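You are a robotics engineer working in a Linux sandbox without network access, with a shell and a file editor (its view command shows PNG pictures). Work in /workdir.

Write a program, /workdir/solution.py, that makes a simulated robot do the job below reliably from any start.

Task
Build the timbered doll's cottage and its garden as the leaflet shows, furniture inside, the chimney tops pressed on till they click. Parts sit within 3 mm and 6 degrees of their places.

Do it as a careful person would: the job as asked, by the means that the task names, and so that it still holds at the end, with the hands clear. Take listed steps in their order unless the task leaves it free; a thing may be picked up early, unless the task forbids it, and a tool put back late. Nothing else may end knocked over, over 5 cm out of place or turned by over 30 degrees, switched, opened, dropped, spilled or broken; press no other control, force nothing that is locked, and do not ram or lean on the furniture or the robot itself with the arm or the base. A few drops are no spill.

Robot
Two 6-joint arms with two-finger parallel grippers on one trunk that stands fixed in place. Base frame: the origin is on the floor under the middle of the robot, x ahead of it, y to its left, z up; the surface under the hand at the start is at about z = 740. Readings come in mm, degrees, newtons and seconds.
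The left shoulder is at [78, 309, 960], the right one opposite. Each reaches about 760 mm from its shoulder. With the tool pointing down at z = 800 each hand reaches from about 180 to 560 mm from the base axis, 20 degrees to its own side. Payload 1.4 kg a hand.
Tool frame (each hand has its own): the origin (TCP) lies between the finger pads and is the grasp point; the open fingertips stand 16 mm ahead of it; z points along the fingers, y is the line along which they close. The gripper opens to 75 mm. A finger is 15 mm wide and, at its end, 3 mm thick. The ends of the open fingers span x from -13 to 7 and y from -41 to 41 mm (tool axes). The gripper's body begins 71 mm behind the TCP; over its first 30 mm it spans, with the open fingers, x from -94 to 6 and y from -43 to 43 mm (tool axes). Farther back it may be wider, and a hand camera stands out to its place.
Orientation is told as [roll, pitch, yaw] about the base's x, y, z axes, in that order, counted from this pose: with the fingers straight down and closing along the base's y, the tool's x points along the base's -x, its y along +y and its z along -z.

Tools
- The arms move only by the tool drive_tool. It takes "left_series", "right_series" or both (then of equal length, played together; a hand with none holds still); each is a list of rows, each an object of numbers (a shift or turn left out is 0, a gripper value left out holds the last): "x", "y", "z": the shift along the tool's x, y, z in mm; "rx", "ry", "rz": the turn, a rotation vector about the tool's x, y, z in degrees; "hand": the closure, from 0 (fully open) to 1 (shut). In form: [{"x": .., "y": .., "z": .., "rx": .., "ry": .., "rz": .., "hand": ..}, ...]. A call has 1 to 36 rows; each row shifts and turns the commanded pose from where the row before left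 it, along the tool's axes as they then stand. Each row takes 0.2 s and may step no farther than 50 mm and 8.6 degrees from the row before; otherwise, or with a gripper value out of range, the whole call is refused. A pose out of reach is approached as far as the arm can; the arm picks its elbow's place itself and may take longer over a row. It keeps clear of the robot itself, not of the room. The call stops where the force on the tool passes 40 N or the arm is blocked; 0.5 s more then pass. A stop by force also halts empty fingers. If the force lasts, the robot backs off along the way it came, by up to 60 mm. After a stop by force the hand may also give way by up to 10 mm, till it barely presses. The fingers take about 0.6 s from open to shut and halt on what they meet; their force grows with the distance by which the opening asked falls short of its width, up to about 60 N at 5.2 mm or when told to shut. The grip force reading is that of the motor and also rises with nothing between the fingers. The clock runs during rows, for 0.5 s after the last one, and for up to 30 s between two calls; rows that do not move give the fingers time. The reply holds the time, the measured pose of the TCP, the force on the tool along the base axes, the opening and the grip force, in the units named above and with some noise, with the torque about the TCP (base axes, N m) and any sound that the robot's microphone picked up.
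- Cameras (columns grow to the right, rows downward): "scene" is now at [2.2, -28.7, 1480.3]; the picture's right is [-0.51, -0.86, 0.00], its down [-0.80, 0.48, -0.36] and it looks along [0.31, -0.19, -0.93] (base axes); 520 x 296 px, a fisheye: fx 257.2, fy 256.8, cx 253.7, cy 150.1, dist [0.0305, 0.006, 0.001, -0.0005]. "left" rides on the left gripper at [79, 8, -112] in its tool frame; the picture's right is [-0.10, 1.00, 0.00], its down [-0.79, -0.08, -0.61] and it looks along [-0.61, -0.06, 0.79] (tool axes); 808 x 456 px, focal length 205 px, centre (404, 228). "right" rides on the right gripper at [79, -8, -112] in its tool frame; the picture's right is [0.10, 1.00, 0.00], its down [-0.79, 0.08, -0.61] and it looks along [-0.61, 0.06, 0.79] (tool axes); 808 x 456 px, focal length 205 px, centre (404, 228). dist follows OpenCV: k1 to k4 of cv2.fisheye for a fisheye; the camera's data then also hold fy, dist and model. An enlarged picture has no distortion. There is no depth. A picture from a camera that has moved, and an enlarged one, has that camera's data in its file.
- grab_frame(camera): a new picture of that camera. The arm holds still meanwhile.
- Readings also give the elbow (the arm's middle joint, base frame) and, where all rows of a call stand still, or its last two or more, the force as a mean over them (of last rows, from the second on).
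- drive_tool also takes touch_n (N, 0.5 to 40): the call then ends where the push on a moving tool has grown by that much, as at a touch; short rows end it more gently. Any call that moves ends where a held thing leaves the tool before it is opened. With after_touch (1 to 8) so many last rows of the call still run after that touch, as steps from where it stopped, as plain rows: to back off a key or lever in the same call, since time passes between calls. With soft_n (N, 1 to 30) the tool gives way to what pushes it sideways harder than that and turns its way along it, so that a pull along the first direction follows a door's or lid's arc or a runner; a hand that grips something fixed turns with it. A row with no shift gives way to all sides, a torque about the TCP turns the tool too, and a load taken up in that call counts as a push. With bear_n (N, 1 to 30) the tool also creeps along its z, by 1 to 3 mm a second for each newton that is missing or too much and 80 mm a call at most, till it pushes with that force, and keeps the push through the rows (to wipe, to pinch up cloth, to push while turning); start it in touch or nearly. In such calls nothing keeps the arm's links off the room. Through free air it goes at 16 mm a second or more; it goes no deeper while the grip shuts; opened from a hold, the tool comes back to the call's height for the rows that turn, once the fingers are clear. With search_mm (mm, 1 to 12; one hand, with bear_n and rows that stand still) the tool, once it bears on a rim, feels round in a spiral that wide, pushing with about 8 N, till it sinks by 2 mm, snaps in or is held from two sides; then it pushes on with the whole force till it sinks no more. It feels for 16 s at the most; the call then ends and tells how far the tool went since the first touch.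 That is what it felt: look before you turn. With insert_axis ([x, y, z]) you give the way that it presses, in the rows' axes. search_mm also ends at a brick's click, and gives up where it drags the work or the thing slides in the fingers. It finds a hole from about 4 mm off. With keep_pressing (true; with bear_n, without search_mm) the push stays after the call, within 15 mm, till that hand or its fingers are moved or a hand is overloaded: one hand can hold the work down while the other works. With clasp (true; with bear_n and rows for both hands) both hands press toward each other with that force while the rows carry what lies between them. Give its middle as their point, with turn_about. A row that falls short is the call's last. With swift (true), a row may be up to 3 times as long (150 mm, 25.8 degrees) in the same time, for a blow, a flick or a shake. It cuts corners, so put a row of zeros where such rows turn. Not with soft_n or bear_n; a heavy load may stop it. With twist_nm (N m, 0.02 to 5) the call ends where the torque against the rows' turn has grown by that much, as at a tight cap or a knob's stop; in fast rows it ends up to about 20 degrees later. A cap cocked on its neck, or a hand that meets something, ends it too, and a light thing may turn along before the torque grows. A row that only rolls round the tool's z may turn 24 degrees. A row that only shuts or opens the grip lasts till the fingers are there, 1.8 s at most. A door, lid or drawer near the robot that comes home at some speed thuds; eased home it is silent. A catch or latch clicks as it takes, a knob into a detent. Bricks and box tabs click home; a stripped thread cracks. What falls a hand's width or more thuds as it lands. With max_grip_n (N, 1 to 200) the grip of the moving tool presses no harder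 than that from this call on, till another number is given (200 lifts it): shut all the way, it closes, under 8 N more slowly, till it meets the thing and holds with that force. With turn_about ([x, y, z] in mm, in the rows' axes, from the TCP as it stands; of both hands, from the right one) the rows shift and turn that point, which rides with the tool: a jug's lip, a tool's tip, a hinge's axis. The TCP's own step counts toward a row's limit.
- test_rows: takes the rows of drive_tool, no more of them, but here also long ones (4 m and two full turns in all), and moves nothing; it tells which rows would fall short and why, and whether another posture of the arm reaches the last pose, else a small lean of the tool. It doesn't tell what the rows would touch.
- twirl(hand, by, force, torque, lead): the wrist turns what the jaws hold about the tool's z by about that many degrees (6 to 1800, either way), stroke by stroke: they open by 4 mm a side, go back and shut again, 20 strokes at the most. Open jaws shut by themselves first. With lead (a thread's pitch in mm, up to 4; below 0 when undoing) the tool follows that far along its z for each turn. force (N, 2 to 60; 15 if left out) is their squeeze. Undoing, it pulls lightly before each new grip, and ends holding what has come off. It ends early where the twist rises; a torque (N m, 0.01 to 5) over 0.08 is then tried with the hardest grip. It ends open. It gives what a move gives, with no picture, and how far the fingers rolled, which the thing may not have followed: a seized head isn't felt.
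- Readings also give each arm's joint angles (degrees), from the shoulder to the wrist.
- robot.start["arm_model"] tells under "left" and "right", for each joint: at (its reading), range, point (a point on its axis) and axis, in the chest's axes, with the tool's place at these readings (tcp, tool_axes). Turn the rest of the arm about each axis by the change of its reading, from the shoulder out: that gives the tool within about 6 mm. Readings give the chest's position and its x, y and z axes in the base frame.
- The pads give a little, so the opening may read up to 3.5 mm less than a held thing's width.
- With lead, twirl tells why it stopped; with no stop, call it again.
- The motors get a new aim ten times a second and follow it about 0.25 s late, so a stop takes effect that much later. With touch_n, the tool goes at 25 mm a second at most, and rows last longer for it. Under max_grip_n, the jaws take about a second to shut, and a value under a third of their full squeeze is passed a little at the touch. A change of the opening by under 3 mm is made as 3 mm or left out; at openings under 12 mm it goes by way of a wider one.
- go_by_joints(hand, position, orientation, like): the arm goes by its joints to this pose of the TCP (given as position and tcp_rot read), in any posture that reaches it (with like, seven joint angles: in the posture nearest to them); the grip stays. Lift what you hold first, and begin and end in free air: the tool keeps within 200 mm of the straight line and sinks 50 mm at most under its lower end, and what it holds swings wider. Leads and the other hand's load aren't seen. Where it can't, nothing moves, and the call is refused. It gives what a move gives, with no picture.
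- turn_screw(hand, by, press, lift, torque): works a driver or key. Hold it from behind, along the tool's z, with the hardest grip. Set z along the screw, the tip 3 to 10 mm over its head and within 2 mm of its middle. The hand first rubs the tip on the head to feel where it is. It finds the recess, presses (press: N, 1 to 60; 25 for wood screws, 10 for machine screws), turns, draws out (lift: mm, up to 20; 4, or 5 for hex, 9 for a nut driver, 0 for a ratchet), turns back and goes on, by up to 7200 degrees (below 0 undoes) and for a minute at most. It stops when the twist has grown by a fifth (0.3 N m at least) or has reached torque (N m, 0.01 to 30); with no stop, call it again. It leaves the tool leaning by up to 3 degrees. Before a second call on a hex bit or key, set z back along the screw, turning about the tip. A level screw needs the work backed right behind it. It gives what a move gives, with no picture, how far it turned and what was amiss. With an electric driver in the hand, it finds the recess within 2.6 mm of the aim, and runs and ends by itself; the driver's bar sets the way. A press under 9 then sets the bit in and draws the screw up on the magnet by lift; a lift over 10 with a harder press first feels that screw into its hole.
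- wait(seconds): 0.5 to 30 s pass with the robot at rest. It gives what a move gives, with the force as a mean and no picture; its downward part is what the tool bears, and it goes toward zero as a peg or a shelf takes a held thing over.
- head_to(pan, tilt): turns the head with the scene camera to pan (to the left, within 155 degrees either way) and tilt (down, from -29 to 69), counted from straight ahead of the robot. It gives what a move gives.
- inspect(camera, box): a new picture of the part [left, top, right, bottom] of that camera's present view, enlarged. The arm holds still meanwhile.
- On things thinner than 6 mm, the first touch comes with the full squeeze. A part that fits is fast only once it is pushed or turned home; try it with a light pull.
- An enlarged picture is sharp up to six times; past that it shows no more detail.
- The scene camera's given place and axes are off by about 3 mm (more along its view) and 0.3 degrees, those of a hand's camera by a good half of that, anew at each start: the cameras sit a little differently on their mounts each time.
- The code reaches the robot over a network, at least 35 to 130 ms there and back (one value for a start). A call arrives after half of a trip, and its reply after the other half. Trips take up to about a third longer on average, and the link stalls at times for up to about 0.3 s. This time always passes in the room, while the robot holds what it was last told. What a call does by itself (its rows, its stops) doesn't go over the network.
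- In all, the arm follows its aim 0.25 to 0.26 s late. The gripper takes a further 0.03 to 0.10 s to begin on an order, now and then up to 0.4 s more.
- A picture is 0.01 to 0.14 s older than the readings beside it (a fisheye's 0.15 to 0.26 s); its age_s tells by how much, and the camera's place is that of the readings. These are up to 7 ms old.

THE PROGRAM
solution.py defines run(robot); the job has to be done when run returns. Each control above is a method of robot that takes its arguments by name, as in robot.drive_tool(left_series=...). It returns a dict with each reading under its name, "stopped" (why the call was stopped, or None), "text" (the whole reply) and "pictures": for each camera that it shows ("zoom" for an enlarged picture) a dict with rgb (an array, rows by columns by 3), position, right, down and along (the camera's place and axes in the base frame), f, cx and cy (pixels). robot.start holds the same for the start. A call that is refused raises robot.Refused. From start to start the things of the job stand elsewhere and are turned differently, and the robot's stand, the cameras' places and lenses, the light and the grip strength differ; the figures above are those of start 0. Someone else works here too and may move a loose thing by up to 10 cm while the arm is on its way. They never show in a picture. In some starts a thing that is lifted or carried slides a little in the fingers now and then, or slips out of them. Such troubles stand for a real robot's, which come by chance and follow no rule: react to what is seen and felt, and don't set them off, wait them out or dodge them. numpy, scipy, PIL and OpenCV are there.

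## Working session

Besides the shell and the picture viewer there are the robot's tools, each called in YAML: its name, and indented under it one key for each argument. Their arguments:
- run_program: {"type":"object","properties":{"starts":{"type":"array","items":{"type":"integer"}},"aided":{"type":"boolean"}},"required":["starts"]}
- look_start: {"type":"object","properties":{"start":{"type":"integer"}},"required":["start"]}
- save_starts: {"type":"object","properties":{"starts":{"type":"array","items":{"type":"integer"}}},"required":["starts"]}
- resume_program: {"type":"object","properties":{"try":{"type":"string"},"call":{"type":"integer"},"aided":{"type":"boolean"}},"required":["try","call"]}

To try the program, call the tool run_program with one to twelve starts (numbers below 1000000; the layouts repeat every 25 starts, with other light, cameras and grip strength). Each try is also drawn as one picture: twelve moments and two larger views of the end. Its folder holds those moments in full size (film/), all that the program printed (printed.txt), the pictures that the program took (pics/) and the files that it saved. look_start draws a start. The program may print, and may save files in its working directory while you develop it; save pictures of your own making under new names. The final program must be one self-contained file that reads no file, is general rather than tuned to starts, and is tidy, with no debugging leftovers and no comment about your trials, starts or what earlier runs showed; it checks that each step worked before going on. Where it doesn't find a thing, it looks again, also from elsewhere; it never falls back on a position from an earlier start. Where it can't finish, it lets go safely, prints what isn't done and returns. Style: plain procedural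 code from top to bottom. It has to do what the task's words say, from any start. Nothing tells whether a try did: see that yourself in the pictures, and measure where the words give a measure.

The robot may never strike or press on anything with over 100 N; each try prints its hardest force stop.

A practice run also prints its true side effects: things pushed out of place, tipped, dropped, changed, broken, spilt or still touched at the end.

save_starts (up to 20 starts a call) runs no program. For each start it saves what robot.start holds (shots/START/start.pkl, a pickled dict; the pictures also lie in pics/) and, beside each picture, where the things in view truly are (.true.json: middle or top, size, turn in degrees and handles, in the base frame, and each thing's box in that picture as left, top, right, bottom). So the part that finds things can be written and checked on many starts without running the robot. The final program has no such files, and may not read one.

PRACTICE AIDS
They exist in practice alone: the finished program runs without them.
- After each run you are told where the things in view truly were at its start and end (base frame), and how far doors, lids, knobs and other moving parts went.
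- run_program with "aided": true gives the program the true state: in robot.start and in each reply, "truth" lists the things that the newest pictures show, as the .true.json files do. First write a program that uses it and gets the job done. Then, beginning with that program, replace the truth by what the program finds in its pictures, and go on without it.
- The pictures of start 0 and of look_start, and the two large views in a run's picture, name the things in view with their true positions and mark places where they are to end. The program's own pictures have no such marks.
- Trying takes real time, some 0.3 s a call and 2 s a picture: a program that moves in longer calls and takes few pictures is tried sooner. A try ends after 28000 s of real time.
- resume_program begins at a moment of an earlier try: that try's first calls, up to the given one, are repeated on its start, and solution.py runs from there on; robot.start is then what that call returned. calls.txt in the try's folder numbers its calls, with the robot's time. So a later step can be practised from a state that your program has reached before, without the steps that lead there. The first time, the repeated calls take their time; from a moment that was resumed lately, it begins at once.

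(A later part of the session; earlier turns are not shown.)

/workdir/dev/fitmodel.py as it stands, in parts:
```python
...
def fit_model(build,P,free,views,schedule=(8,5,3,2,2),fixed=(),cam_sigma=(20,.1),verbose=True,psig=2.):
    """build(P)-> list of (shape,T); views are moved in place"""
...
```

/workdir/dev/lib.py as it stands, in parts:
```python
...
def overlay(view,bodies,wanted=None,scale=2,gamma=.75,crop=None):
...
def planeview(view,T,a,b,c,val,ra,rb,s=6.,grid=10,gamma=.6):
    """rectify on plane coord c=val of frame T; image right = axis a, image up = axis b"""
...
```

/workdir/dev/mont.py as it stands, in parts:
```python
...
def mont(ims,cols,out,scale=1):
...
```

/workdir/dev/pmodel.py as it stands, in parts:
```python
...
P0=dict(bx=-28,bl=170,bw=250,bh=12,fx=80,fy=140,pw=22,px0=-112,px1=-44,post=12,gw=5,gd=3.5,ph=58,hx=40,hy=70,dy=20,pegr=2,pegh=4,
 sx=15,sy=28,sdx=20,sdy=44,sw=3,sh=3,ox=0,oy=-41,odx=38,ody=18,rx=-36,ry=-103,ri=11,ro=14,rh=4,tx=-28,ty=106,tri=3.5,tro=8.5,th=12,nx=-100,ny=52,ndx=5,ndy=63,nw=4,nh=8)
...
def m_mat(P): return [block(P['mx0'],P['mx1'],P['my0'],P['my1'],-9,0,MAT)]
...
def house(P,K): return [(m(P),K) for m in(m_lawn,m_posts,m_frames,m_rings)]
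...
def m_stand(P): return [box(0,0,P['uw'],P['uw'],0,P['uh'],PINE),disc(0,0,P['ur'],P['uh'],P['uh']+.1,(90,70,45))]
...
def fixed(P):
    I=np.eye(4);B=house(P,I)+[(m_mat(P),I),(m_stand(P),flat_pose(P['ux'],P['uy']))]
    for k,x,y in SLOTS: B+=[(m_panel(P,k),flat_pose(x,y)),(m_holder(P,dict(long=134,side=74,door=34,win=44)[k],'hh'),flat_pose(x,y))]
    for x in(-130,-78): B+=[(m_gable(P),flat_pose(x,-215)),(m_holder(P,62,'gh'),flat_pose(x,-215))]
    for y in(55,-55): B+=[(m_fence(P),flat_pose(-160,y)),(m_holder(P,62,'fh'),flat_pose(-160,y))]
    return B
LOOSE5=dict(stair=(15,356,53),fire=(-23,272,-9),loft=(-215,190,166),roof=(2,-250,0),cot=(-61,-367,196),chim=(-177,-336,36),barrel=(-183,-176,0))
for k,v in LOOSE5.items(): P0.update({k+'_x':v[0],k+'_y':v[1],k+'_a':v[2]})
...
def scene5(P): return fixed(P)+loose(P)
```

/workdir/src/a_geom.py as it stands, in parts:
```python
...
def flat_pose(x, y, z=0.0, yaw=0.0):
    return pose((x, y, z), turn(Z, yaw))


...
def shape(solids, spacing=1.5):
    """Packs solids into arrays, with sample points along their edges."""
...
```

```bash
cd /workdir; cat solution.py | head -80; cat dev/mont.py dev/mini.py tab.py; ls runs/005_start1 runs/005_start1/pics | head -50; ls shots/0 shots/0/pics; cat shots/0/pics/000_scene.true.json | head -c 3000
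```

```text
import sys; sys.path.insert(0,'/workdir/dev')
from explore import *
def run(robot):
    begin(robot,pose((448,-80,749)))
    P=dict(P0);P.update(bh=13,sh=4,ndx=4.6,ndy=64.4,nw=3.8,ri=10.8,ro=14.4,tri=3.7,pegr=2.3,sdx=20,sdy=44,gd=3.5)
    B=house(P,np.eye(4))+[(m_mat(P),np.eye(4))]
    park={'left':solve_joints(A['left'],pose([200,420,980],turn(Z,30)@DOWN))[0],'right':solve_joints(A['right'],pose([200,-420,980],turn(Z,-30)@DOWN))[0]}
    for h in HANDS: goq(h,park[h])
    VW=[(0,0,0),(0,-35,0),(0,-60,0),(50,-30,0),(90,-35,0),(100,0,0),(-50,-30,0),(-90,-35,0),(0,25,0),(0,-10,35),(0,-10,-35)]
    try:
      for h,sg in(('left',-1),('right',1)):
        tour(h,'house',[-30,0,20],None,[(0,-25,0),(0,-50,0),(90*sg,-30,0),(40*sg,-30,0),(0,-20,25*sg),(70*sg,0,0),(-30*sg,-20,0)],250,B)
        T={'left':dict(long=(30,232,29,80),side=(-74,200,29,55),door=(-22,320,29,35),win=(-126,182,29,40),fire=(-23,272,23,35),stair=(15,356,24,35),loft=(-215,190,14,100),fence=(-160,55,14,45),stand=(-220,45,5,25)),
           'right':dict(roof=(2,-250,39,105),stub=(2,-298,70,25),gable=(-130,-215,25,55),cot=(-61,-367,8,28),chim=(-177,-336,15,28),tree=(-163,-255,10,50),pot=(-182,-200,8,35))}[h]
        for k,t in T.items(): tour(h,k,t[:3],t[3],VW,220 if t[3]<70 else 260)
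        goq(h,park[h])
      # gripper pictures
      for w in(0.,1.):
        for yaw in(0,60,100,-40):
            goq('right',joints_for(A['right'],pose([-100,-40,170],turn(Z,yaw)@DOWN))[0],hand=w)
            goq('left',joints_for(A['left'],view_goal('left',[-100,-30,220],330,-90,-65))[0])
            shot('left','grip',[-100,-30,220],120);shot('left','tip',[-100,-40,180],50)
        shot('right','own');shot('right','ownz',[-100,-40,170],55)
    finally: pickle.dump(PICS,open('pics.pkl','wb'))
import sys,cv2,numpy as np
def mont(ims,cols,out,scale=1):
    ims=[cv2.imread(i) if isinstance(i,str) else i for i in ims]
    if scale!=1: ims=[cv2.resize(i,None,fx=scale,fy=scale,interpolation=cv2.INTER_AREA if scale<1 else cv2.INTER_CUBIC) for i in ims]
    h=max(i.shape[0] for i in ims);w=max(i.shape[1] for i in ims)
    rows=(len(ims)+cols-1)//cols
    M=np.zeros((rows*h,cols*w,3),np.uint8)
    for k,i in enumerate(ims):
        if i.ndim==2: i=np.dstack([i]*3)
        M[k//cols*h:k//cols*h+i.shape[0],k%cols*w:k%cols*w+i.shape[1]]=i
    cv2.imwrite(out,M)
if __name__=='__main__':
    mont(sys.argv[4:],int(sys.argv[2]),sys.argv[1],float(sys.argv[3]))
import numpy as np, pickle, os, sys
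from scipy.spatial.transform import Rotation as Rot
R0=np.diag([-1.,1.,-1.])
def rpy2R(rpy): return Rot.from_euler('xyz',rpy,degrees=True).as_matrix()@R0
def R2rpy(R): return Rot.from_matrix(R@R0).as_euler('xyz',degrees=True)
CMD={};LAST={};LOG=[]
def init(robot):
    s=robot.start;LAST.update(s)
    for h in('left','right'): CMD[h]=(np.array(s[h+'_position']),rpy2R(s[h+'_tcp_rot']))
def rows_to(h,p,R,step=45,ang=8,hand=None):
    p0,Ra=CMD[h];p=np.array(p,float)
    rv=Rot.from_matrix(Ra.T@R).as_rotvec()
    n=max(1,int(np.ceil(max(np.linalg.norm(p-p0)/step,np.degrees(np.linalg.norm(rv))/ang))))
    rows=[]
    for i in range(n):
        Ri=Ra@Rot.from_rotvec(rv*i/n).as_matrix()
        d=Ri.T@(p-p0)/n;w=np.degrees(rv)/n
        r=dict(x=d[0],y=d[1],z=d[2],rx=w[0],ry=w[1],rz=w[2]);r={k:float(v) for k,v in r.items()}
        if hand is not None:r['hand']=hand
        rows.append(r)
    CMD[h]=(p,R);return rows
def move(robot,h,p,R,step=45,ang=8,hand=None,still=0,**kw):
    rows=rows_to(h,p,R,step,ang,hand)+[{'x':0.}]*still
    r=robot.drive_tool(**{h+'_series':rows},**kw);LAST.update(r)
    LOG.append(('move',h,CMD[h],{k:v for k,v in r.items() if k!='pictures'}))
    return r
def err(h,r):
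    p,R=CMD[h]
    return (np.array(r[h+'_position'])-p).round(2),np.degrees(Rot.from_matrix(rpy2R(r[h+'_tcp_rot'])@R.T).as_rotvec()).round(2)
sys.path.insert(0,'/workdir/dev')
from kin import Arm
PICS=[]
def proj(c,P):
    d=np.asarray(P,float)-c['position']
    x,y,z=d@c['right'],d@c['down'],d@c['along']
    if c.get('model')!='fisheye': return np.array([c['cx']+c['f']*x/z,c['cy']+c['f']*y/z])
    r=np.hypot(x,y);th=np.arctan2(r,z);k=c['dist']
    td=th*(1+k[0]*th**2+k[1]*th**4+k[2]*th**6+k[3]*th**8)
    return np.array([c['cx']+c['f']*td*x/r,c['cy']+c['fy']*td*y/r])
def grab(robot,cam,tag,box=None):
    r=robot.grab_frame(camera=cam) if box is None else robot.inspect(camera=cam,box=[int(b) for b in box])
    p=r['pictures'][cam if box is None else 'zoom']
    PICS.append(dict(tag=tag,cam=cam,pic=p,read={k:v for k,v in r.items() if k!='pictures'},cmd=dict(CMD)))
    return p
def view_pose(h,target,dist,rpy):
    R=rpy2R(rpy);cam=np.array([79,8 if h=='left' else -8,-112.])
    d=np.array([-np.sin(.25),0,np.cos(.25)])
    return np.array(target)-R@(cam+dist*d),R
import json,glob,pickle,sys
for s in range(25):
    try: st=pickle.load(open(f'shots/{s}/start.pkl','rb'))
    except: continue
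    th={}
    for f in glob.glob(f'shots/{s}/pics/*.true.json'):
        for t in json.load(open(f))['things']:
            th[(t['name'],tuple(t['centre']))]=t
    print('==',s,st['left_position'],st['right_position'],st['head pan, tilt'],st['chest position'])
    for k in sorted(th):
        t=th[k]; print('   ',t['name'],t['centre'],t['size'],t['yaw'],t['tilt'],t['foot_top_z'],{a:b for a,b in t.items() if a not in('name','centre','size','yaw','tilt','foot_top_z','box')} or '')
runs/005_start1:
calls.txt
film
film.png
pics
printed.txt
solution.py

runs/005_start1/pics:
000_left.json
000_left.png
000_right.json
000_right.png
000_scene.json
000_scene.png
004_scene.json
004_scene.png
005_zoom.json
005_zoom.png
006_zoom.json
006_zoom.png
007_zoom.json
007_zoom.png
008_zoom.json
008_zoom.png
009_zoom.json
009_zoom.png
010_zoom.json
010_zoom.png
011_zoom.json
011_zoom.png
012_zoom.json
012_zoom.png
013_zoom.json
013_zoom.png
shots/0:
pics
start.pkl

shots/0/pics:
000_left.json
000_left.png
000_left.true.json
000_right.json
000_right.png
000_right.true.json
000_scene.json
000_scene.png
000_scene.true.json
{"time_s": 0.0, "things": [{"name": "long wall panel", "centre": [628.0, 152.0, 778.0], "size": [134.0, 4.0, 58.0], "yaw": -90.0, "tilt": 0, "foot_top_z": [749.0, 806.0], "box": [98, 92, 136, 118]}, {"name": "red door panel", "centre": [576.0, 240.0, 778.0], "size": [34.0, 4.0, 58.0], "yaw": -90.0, "tilt": 0, "foot_top_z": [749.0, 806.0], "box": [91, 123, 106, 135]}, {"name": "side wall panel", "centre": [524.0, 120.0, 778.0], "size": [74.0, 4.0, 58.0], "yaw": -90.0, "tilt": 0, "foot_top_z": [749.0, 806.0], "box": [119, 115, 145, 132]}, {"name": "window panel", "centre": [524.0, 240.0, 778.0], "size": [44.0, 4.0, 58.0], "yaw": -90.0, "tilt": 0, "foot_top_z": [749.0, 806.0],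 "box": [94, 134, 112, 147]}, {"name": "side wall panel", "centre": [576.0, 120.0, 778.0], "size": [74.0, 4.0, 58.0], "yaw": -90.0, "tilt": 0, "foot_top_z": [749.0, 806.0], "box": [116, 102, 141, 121]}, {"name": "window panel", "centre": [472.0, 102.0, 778.0], "size": [44.0, 4.0, 58.0], "yaw": -90.0, "tilt": 0, "foot_top_z": [749.0, 806.0], "box": [133, 126, 151, 140]}, {"name": "brick fireplace", "centre": [514.0, 304.0, 772.0], "size": [16.0, 36.0, 46.0], "yaw": -99.0, "tilt": 0, "foot_top_z": [749.0, 795.0], "box": [84, 148, 96, 161]}, {"name": "stair flight", "centre": [404.0, 326.0, 764.0], "size": [42.0, 18.0, 49.0], "yaw": 161.0, "tilt": 0, "foot_top_z": [740.0, 789.0], "box": [88, 176, 101, 194]}, {"name": "loft floor", "centre": [392.0, 155.0, 763.0], "size": [156.0, 96.0, 29.0], "yaw": -90.0, "tilt": 0, "foot_top_z": [749.0, 778.0], "box": [115, 142, 167, 191]}, {"name": "gable panel", "centre": [468.0, -295.0, 774.0], "size": [82.0, 4.0, 48.0], "yaw": -90.0, "tilt": 0, "foot_top_z": [749.0, 798.0], "box": [239, 76, 260, 89]}, {"name": "gable panel", "centre": [520.0, -295.0, 774.0], "size": [82.0, 4.0, 48.0], "yaw": -90.0, "tilt": 0, "foot_top_z": [749.0, 798.0], "box": [233, 65, 252, 78]}, {"name": "attic cot", "centre": [331.0, -411.0, 755.0], "size": [36.0, 20.0, 17.0], "yaw": -20.0, "tilt": 20, "foot_top_z": [740.0, 770.0], "box": [295, 93, 305, 105]}, {"name": "slate roof", "centre": [600.0, -330.0, 788.0], "size": [164.0, 114.0, 78.0], "yaw": -90.0, "tilt": 0, "foot_top_z": [749.0, 827.0], "box": [214, 54, 257, 76]}, {"name": "chimney stack", "centre": [390.0, -439.0, 764.0], "size": [34.0, 22.0, 31.0], "yaw": 139.0, "tilt": 0, "foot_top_z": [749.0, 780.0], "box": [294, 75, 301, 87]}, {"name": "picket fence", "centre": [438.0, -25.0, 763.0], "size": [62.0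, 4.0, 29.0], "yaw": -90.0, "tilt": 0, "foot_top_z": [749.0, 778.0], "box": [174, 118, 191, 131]}, {"name": "picket fence", "centre": [438.0, -135.0, 763.0], "size": [62.0, 4.0, 29.0], "yaw": -90.0, "tilt": 0, "foot_top_z": [749.0, 778.0], "box": [203, 103, 222, 114]}]}
```

View /workdir/start0/pics/000_scene.png

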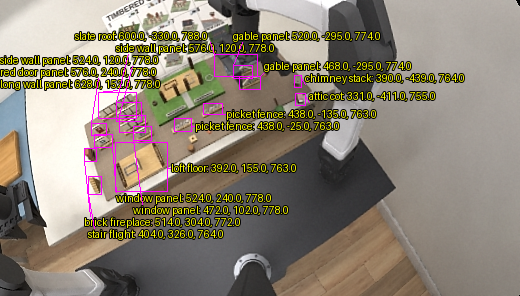

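```bash
cd /workdir; cat > dev/f1.py <<'E'
from pmodel import *
V,S=pickle.load(open('dev/V5.pkl','rb'))
print(len(V),len(S)); print([ (i,v.get('tag'),round(v['f'])) for i,v in enumerate(V)])
print(V[0].keys(), S[0].keys())
P=dict(P0)
B=scene5(P)
ims=[overlay(v,B,scale=1) for v in S]
mont(ims,3,'v/a.png',1)
E
PYTHONPATH=dev python3 dev/f1.py
```

```text
Traceback (most recent call last):
  File "/workdir/dev/f1.py", line 1, in <module>
    from pmodel import *
  File "/workdir/dev/pmodel.py", line 1, in <module>
    from fitmodel import *
  File "/workdir/dev/fitmodel.py", line 3, in <module>
    from lib import *
  File "/workdir/dev/lib.py", line 2, in <module>
    for _f in sorted(glob.glob('/workdir/src/[a-y]_*.py')): exec(compile(open(_f).read(),_f,'exec'))
                                                            ~~~~^^^^^^^^^^^^^^^^^^^^^^^^^^^^^^^^^^^^
  File "/workdir/src/a_geom.py", line 1, in <module>
    import cv2
ModuleNotFoundError: No module named 'cv2'
```

View /workdir/v/a.png

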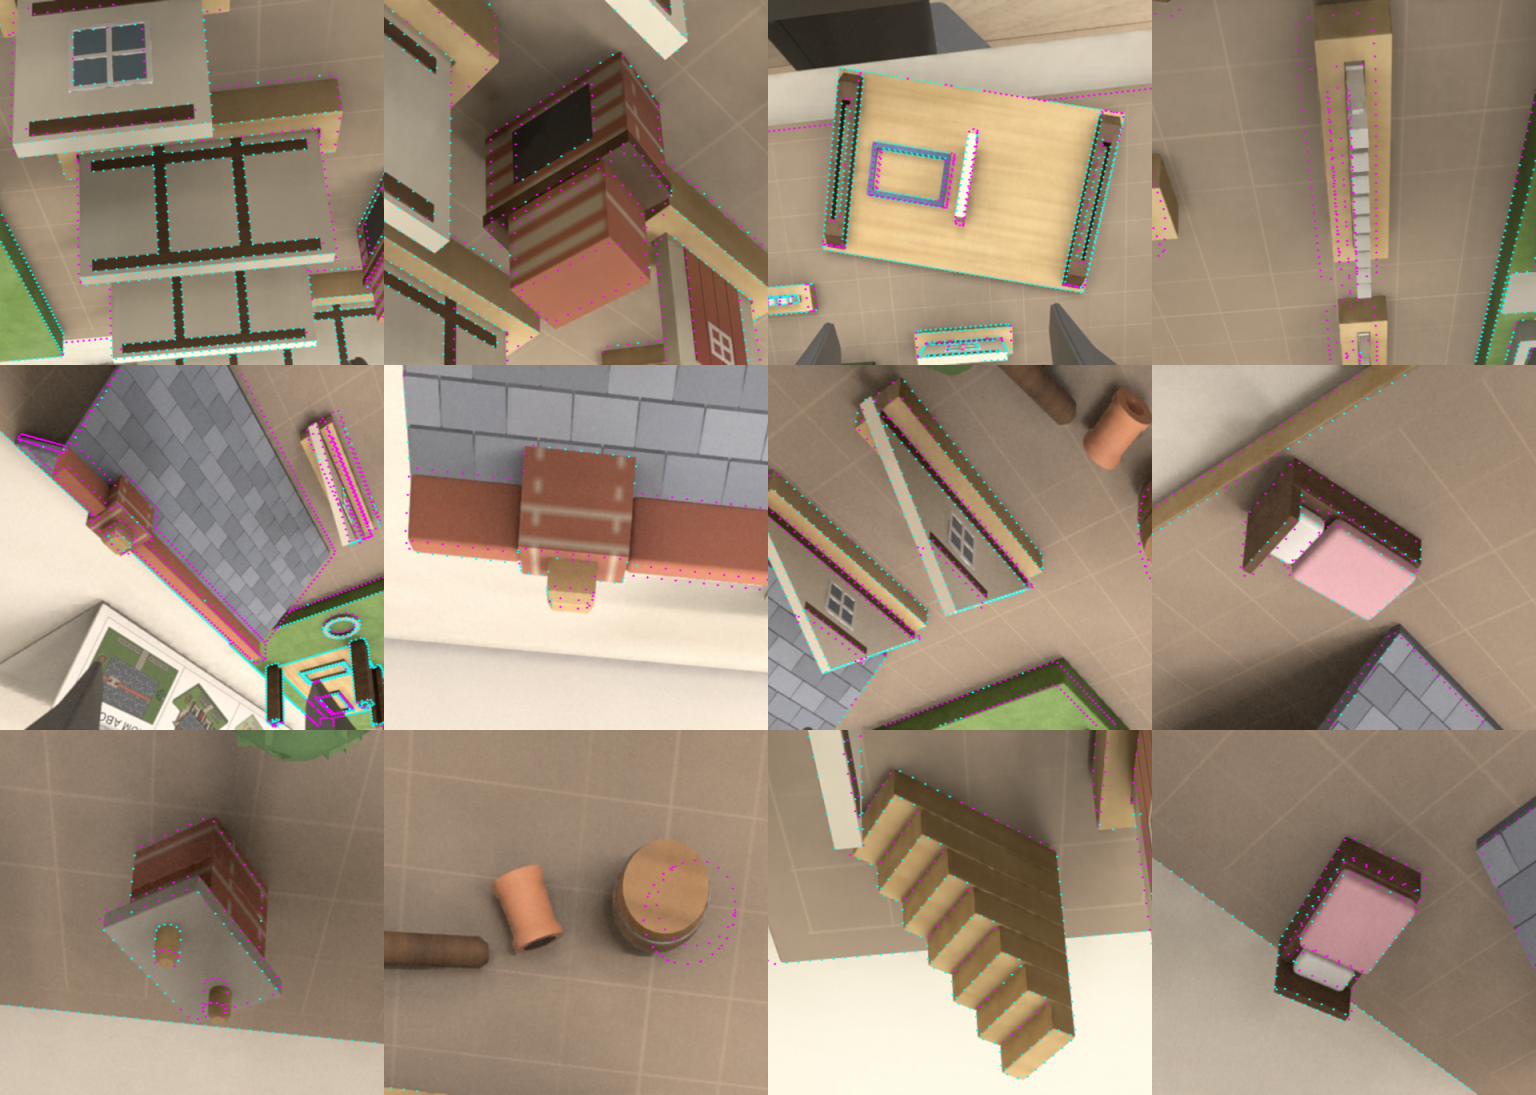

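```bash
cd /workdir; python3 dev/f1.py
```

```text
89 6
[(0, None, 205), (1, None, 205), (2, None, 205), (3, None, 205), (4, None, 692), (5, None, 687), (6, None, 682), (7, None, 692), (8, None, 687), (9, None, 698), (10, None, 850), (11, None, 850), (12, None, 850), (13, None, 842), (14, None, 850), (15, None, 974), (16, None, 1230), (17, None, 1230), (18, None, 1230), (19, None, 1230), (20, None, 1230), (21, None, 1230), (22, None, 1230), (23, None, 1230), (24, None, 1140), (25, None, 1168), (26, None, 1168), (27, None, 1168), (28, None, 1230), (29, None, 1230), (30, None, 1230), (31, None, 1230), (32, None, 1230), (33, None, 1230), (34, None, 1230), (35, None, 1230), (36, None, 1230), (37, None, 1230), (38, None, 1230), (39, None, 1230), (40, None, 1230), (41, None, 1230), (42, None, 1230), (43, None, 1230), (44, None, 540), (45, None, 1050), (46, None, 1039), (47, None, 205), (48, None, 205), (49, None, 205), (50, None, 205), (51, None, 205), (52, None, 205), (53, None, 522), (54, None, 519), (55, None, 519), (56, None, 516), (57, None, 516), (58, None, 522), (59, None, 516), (60, None, 1230), (61, None, 1230), (62, None, 1230), (63, None, 1230), (64, None, 1230), (65, None, 1230), (66, None, 1230), (67, None, 1230), (68, None, 842), (69, None, 842), (70, None, 835), (71, None, 842), (72, None, 944), (73, None, 964), (74, None, 1074), (75, None, 1230), (76, None, 1230), (77, None, 1230), (78, None, 1230), (79, None, 1230), (80, None, 1230), (81, None, 1230), (82, None, 1230), (83, None, 1050), (84, None, 1039), (85, None, 1050), (86, None, 1039), (87, None, 1230), (88, None, 1230)]
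dict_keys(['image', 'T', 'f', 'centre', 'size', 'gain', 'i', 'f0']) dict_keys(['image', 'T', 'f', 'centre', 'size', 'gain'])
```

View /workdir/v/a.png

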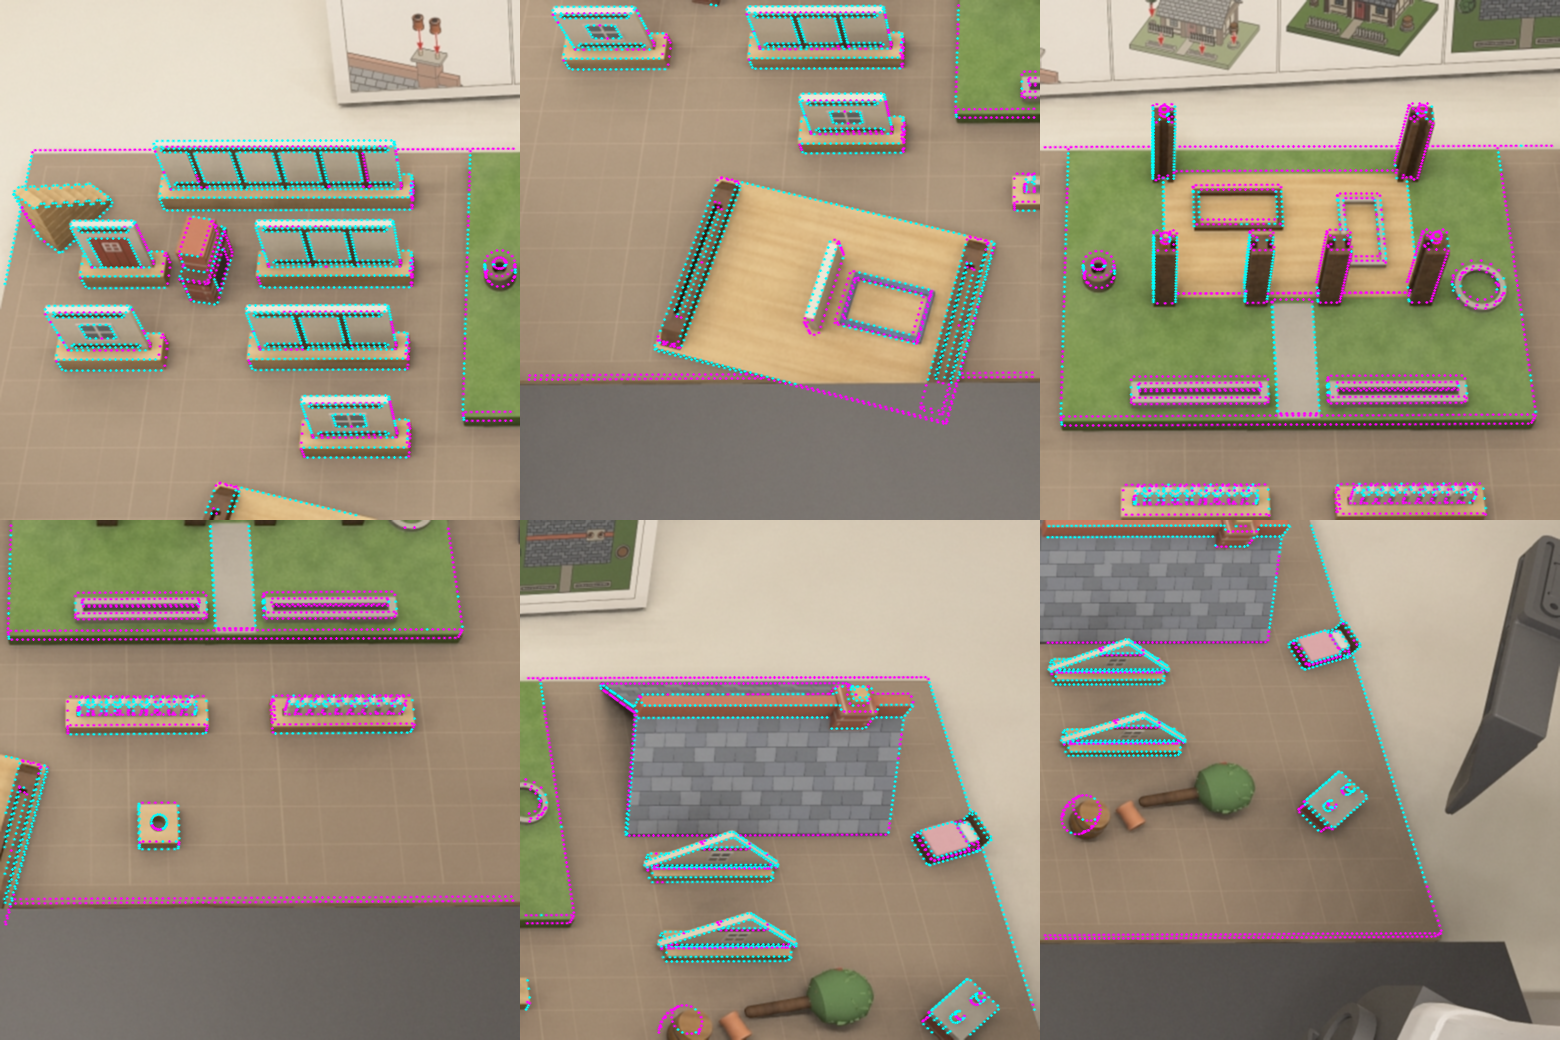

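```bash
cd /workdir; python3 - <<'E'
import re
s=open('dev/pmodel.py').read()
s=s.replace("B=house(P,I)+[(m_mat(P),I),(m_stand(P),flat_pose(P['ux'],P['uy']))]","B=house(P,flat_pose(P['kx'],P['ky']))+[(m_mat(P),I),(m_stand(P),flat_pose(P['ux'],P['uy']))]")
s=s.replace("barrel=(-183,-176,0))","barrel=(-187,-181,0))\nP0.update(kx=-1.5,ky=0)")
open('dev/pmodel.py','w').write(s)
E
cat > dev/f1.py <<'E'
from pmodel import *
V,S=pickle.load(open('dev/V5.pkl','rb'))
P=dict(P0)
t=time.time()
use=S+[V[i] for i in (0,1,2,3,47,48,49,50,51,52,44,53,54,55,56,57,4,5,6,7,8,45,46,83,84,85,86,68,69,70,71)]
free='kx ky bh bx mx0 mx1 my0 my1 ux uy barrel_x barrel_y roof_x roof_y roof_a loft_x loft_y loft_a'.split()
P=fit_model(scene5,P,free,use,schedule=(8,6,4,3,2))
print(time.time()-t)
pickle.dump((V,S,P),open('dev/V5b.pkl','wb'))
B=scene5(P)
ims=[overlay(v,B,scale=1) for v in S]
mont(ims,3,'v/a.png',1)
E
python3 dev/f1.py
```

```text
inliers [0.71 0.63 0.77 0.65 0.66 0.68 0.78 0.68 0.7  0.73 0.75 0.66 0.67 0.73 0.61 0.74 0.69 0.65 0.64 0.65 0.55 0.52 0.62 0.64 0.52 0.69 0.59 0.43 0.57 0.42 0.59
 0.43 0.54 0.62 0.44 0.56 0.45]
kx=-3.76, ky=0.11, bh=13.64, bx=-27.93, mx0=-257.54, mx1=61.90, my0=-389.36, my1=389.59, ux=-220.13, uy=45.12, barrel_x=-185.49, barrel_y=-180.42, roof_x=1.43, roof_y=-249.90, roof_a=-0.03, loft_x=-214.79, loft_y=190.15, loft_a=166.07
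13.003986358642578
```

View /workdir/v/a.png

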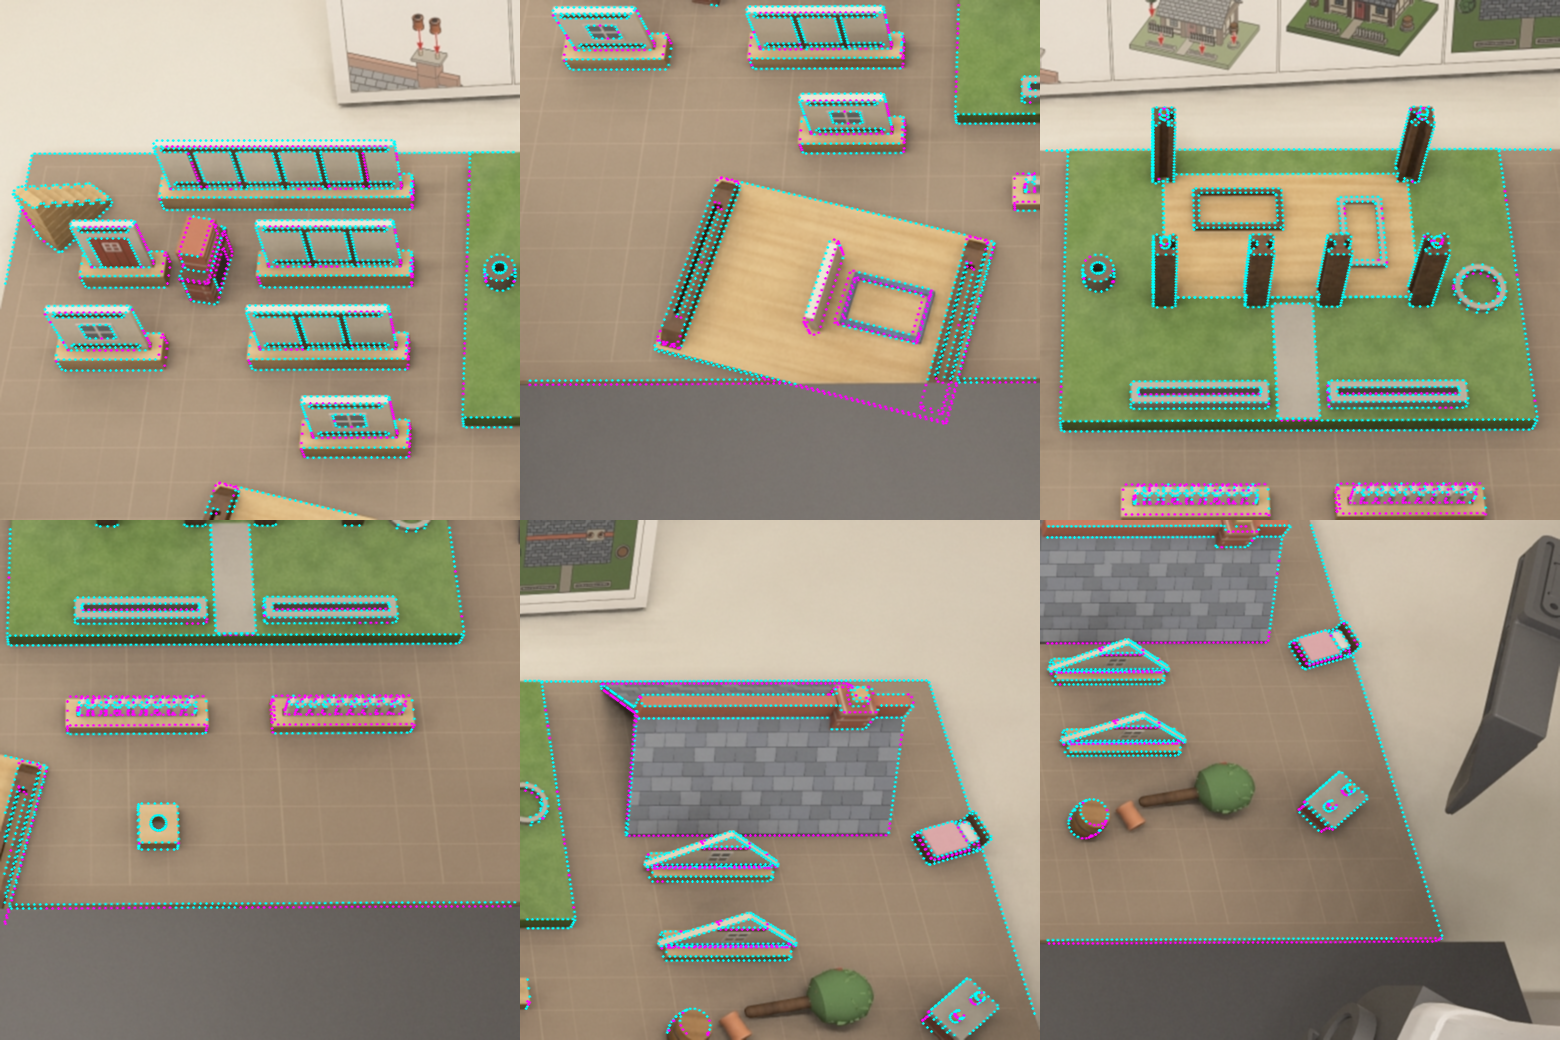

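```bash
cd /workdir; cat > dev/f2.py <<'E'
from pmodel import *
V,S,P=pickle.load(open('dev/V5b.pkl','rb'))
t=time.time()
P=fit_model(scene5,P,[k+s for k in LOOSE5 for s in('_x','_y','_a') if k+s!='barrel_a'],V+S,schedule=(14,10,6))
R=lambda a,b:list(range(a,b+1))
groups=[(R(0,3)+R(47,59)+R(4,15)+R(45,46)+R(68,74),'kx ky bh bx bl bw fx fy hx hy dy ph post gw gd pegr pegh sx sy sdx sdy sw sh ox oy odx ody rx ry ri ro rh tx ty tri tro th nx ny ndx ndy nw nh'),
(R(4,43),'wh bi b0 b1 b2 b3 sw_ st1 st2 dw dh ww w0 w1 hw hl hh hs hc f0 f1 fbx fby fux fuy fo fo0 fo1 fire_x fire_y fire_a'),
(R(44,46)+R(24,28)+R(0,3),'kp kw kt ktop kr0 kr1 kb fh lt lrh lry lrw lrl lsw lsl lpy lpx lpl lpt lph lfx lfy lfdx lfdy lfw lfh loft_x loft_y loft_a'),
(R(53,74),'gt gtw gtop gb gz0 gz1 gzw gl0 gl1 glw gh re rt rz rl rbw rbt rbl rsy rsx rsl rst rpw rpc rpt rpw2 roof_x roof_y'),
(R(75,88),'cb cht cp0 cp1 cpw cph cq0 cq1 cqw cqh cot_x cot_y cot_a mbx mby m0 m1 mpy mpr mpc mpr2 mtop chim_x chim_y chim_a ar0 ar1 ah barrel_x barrel_y')]
for idx,fr in groups:
    P=fit_model(scene5,P,fr.split(),[V[i] for i in idx]+S,schedule=(9,6,4,3,2))
    print(time.time()-t,flush=True)
pickle.dump((V,S,P),open('dev/V5c.pkl','wb'))
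B=scene5(P)
ims=[overlay(V[i],B,scale=1)[:,174:634] for i in (11,31,44,45,55,62,70,76,81,87,38,33)]
mont(ims,4,'v/a.png',.85)
E
python3 dev/f2.py
```

```text
inliers [0.89 0.79 0.84 0.86 0.85 0.83 0.68 0.87 0.78 0.89 0.8  0.78 0.82 0.9  0.81 0.9  0.66 0.64 0.65 0.64 0.67 0.69 0.61 0.77 0.84 0.79 0.72 0.76 0.85 0.71 0.62
 0.61 0.63 0.68 0.65 0.79 0.74 0.83 0.75 0.82 0.65 0.66 0.68 0.79 0.82 0.57 0.71 0.88 0.77 0.79 0.86 0.73 0.87 0.75 0.82 0.78 0.84 0.72 0.8  0.76 0.51 0.61
 0.44 0.23 0.61 0.58 0.47 0.52 0.77 0.66 0.74 0.65 0.77 0.77 0.67 0.64 0.36 0.65 0.71 0.74 0.53 0.64 0.58 0.61 0.8  0.56 0.67 0.65 0.6  0.89 0.77 0.86 0.78
 0.83 0.8 ]
stair_x=15.12, stair_y=355.96, stair_a=53.06, fire_x=-23.25, fire_y=271.46, fire_a=-9.67, loft_x=-214.77, loft_y=190.18, loft_a=166.00, roof_x=1.55, roof_y=-249.99, roof_a=-0.04, cot_x=-60.78, cot_y=-367.43, cot_a=196.60, chim_x=-176.92, chim_y=-336.19, chim_a=36.10, barrel_x=-185.35, barrel_y=-180.78
inliers [0.78 0.68 0.7  0.72 0.76 0.67 0.67 0.73 0.6  0.73 0.65 0.65 0.66 0.61 0.52 0.66 0.57 0.61 0.62 0.51 0.7  0.59 0.71 0.6  0.6  0.59 0.62 0.6  0.69 0.45 0.6
 0.62 0.46 0.58 0.45 0.55 0.7  0.51 0.71 0.63 0.77 0.64 0.65 0.68]
kx=-3.64, ky=-0.00, bh=13.60, bx=-28.09, bl=169.84, bw=249.93, fx=80.07, fy=140.15, hx=40.03, hy=70.10, dy=20.00, ph=58.02, post=11.83, gw=5.06, gd=3.45, pegr=2.05, pegh=4.05(+-0.19), sx=15.13, sy=28.10, sdx=20.17, sdy=44.12(+-0.17), sw=2.85, sh=3.87, ox=0.14, oy=-40.96, odx=38.15(+-0.17), ody=18.49(+-0.18), rx=-36.07, ry=-103.06, ri=10.86, ro=14.25, rh=4.10, tx=-28.12, ty=106.29, tri=3.86, tro=8.47, th=11.53, nx=-100.14, ny=52.09, ndx=4.43, ndy=64.31, nw=3.73, nh=8.02
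32.58964490890503
inliers [0.9  0.85 0.63 0.84 0.7  0.87 0.83 0.87 0.89 0.92 0.74 0.89 0.72 0.74 0.83 0.61 0.83 0.69 0.77 0.89 0.91 0.86 0.87 0.68 0.89 0.79 0.8  0.83 0.73 0.83 0.71
 0.9  0.74 0.88 0.65 0.82 0.73 0.67 0.84 0.79 0.81 0.67 0.76 0.63 0.65 0.67]
wh=57.60, bi=3.54, b0=15.82, b1=20.10, b2=51.83, b3=56.15, sw_=3.73, st1=23.98, st2=11.98, dw=22.15, dh=46.17, ww=18.73, w0=25.59, w1=44.03, hw=16.36, hl=13.79, hh=12.82, hs=4.76, hc=2.27, f0=22.44, f1=26.33, fbx=15.95, fby=35.64, fux=15.87, fuy=23.85, fo=10.08, fo0=3.68, fo1=19.08, fire_x=-23.05, fire_y=272.00, fire_a=-9.18
47.714333057403564
inliers [0.79 0.64 0.66 0.92 0.87 0.89 0.75 0.92 0.8  0.71 0.73 0.8  0.82 0.72 0.85 0.77 0.65 0.67]
kp=7.00, kw=4.16, kt=26.03, ktop=29.05, kr0=7.51(+-0.27), kr1=21.48(+-0.20), kb=-0.35(+-2.00), fh=9.71, lt=4.89, lrh=12.95, lry=69.98, lrw=11.03, lrl=90.28(+-0.23), lsw=4.73, lsl=61.25(+-0.26), lpy=0.08, lpx=-0.04(+-0.16), lpl=39.85(+-0.31), lpt=4.88, lph=28.94(+-0.16), lfx=-0.11, lfy=33.02, lfdx=21.75(+-0.18), lfdy=37.83(+-0.21), lfw=3.25, lfh=7.20(+-0.40), loft_x=-214.97, loft_y=190.06, loft_a=166.10
56.41210103034973
inliers [0.81 0.76 0.74 0.78 0.69 0.79 0.76 0.61 0.42 0.83 0.26 0.86 0.51 0.8  0.87 0.83 0.82 0.71 0.7  0.69 0.87 0.77 0.82 0.72 0.85 0.76 0.79 0.74]
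gt=7.94, gtw=63.23(+-0.88), gtop=49.03, gb=41.12, gz0=30.76, gz1=33.97, gzw=14.08, gl0=7.63, gl1=11.44, glw=37.09, gh=7.77, re=57.88, rt=3.50, rz=59.55, rl=82.10, rbw=7.86, rbt=68.06, rbl=81.57, rsy=-48.04, rsx=19.95, rsl=22.07, rst=69.39, rpw=10.13, rpc=75.94, rpt=77.90, rpw2=7.68, roof_x=2.29, roof_y=-250.08
65.1015555858612
inliers [0.71 0.32 0.7  0.78 0.77 0.69 0.8  0.72 0.84 0.76 0.71 0.65 0.72 0.37 0.82 0.72 0.85 0.76 0.82 0.78]
cb=7.94, cht=2.31, cp0=7.41, cp1=14.74, cpw=13.49, cph=11.55, cq0=-17.32, cq1=5.96, cqw=18.79, cqh=11.69, cot_x=-60.89, cot_y=-366.90, cot_a=196.18, mbx=19.97, mby=21.68(+-0.18), m0=20.18, m1=23.83, mpy=10.02, mpr=2.52, mpc=29.28, mpr2=1.48(+-1.02), mtop=31.04(+-1.73), chim_x=-177.00, chim_y=-335.84, chim_a=36.13, ar0=9.29, ar1=10.64, ah=24.98(+-0.18), barrel_x=-185.89, barrel_y=-180.93
69.97282552719116
```

View /workdir/v/a.png

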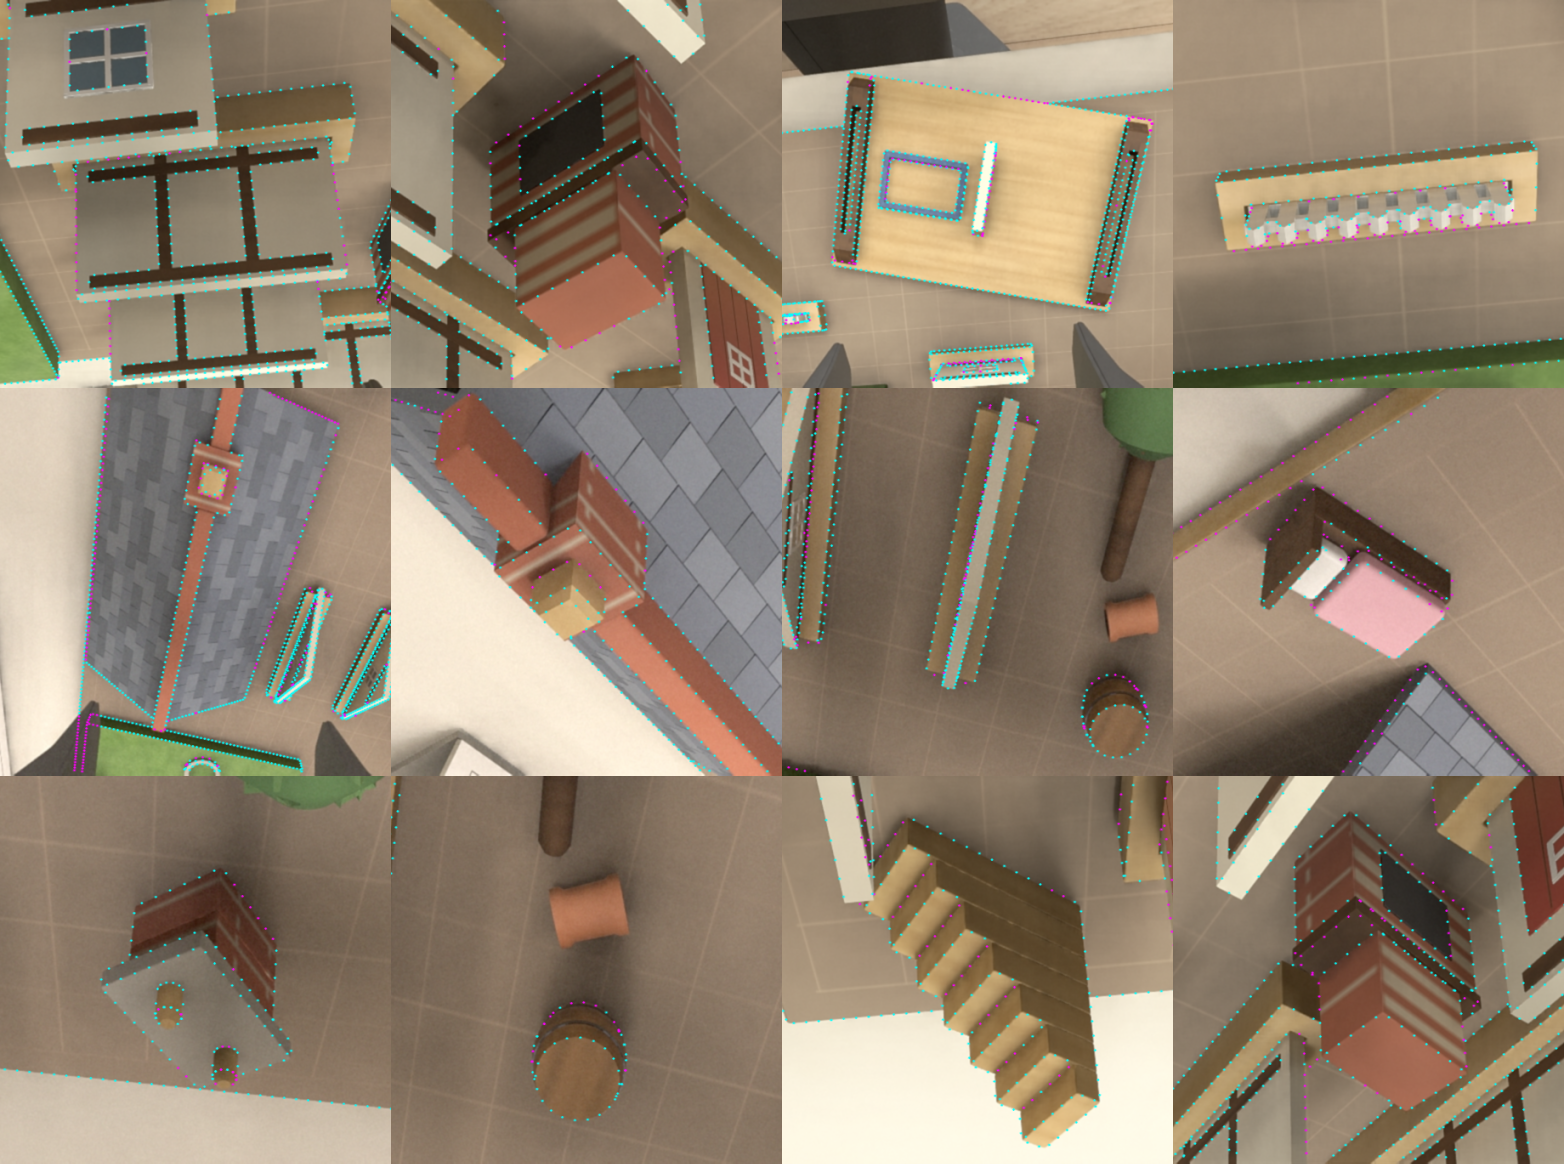

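```bash
cd /workdir; python3 dev/mont.py v/a.png 3 1 runs/005_start1/pics/00{5,6,7,8,9}_zoom.png runs/005_start1/pics/010_zoom.png; cat > dev/t.py <<'E'
from pmodel import *
V,S,P=pickle.load(open('dev/V5c.pkl','rb'))
T=flat_pose(P['loft_x'],P['loft_y'],0,P['loft_a'])
ims=[planeview(V[44],T,0,1,2,13,(-55,55),(55,85),7,10,.6),planeview(V[44],T,0,1,2,13,(-55,55),(-85,-55),7,10,.6)]
mont(ims,1,'v/b1.png')
ims=[bgr(V[i]['image'],.7)[:,204:604] for i in (83,84,85,86,87,88)]
mont(ims,3,'v/b2.png')
mont(['v/b1.png','v/b2.png'],1,'v/b.png')
a=cv2.imread('v/b1.png');b=cv2.imread('v/b2.png');M=np.zeros((a.shape[0]+b.shape[0],b.shape[1],3),np.uint8);M[:a.shape[0],:a.shape[1]]=a;M[a.shape[0]:]=b;cv2.imwrite('v/b.png',M)
E
python3 dev/t.py
```

```text
(no output)
```

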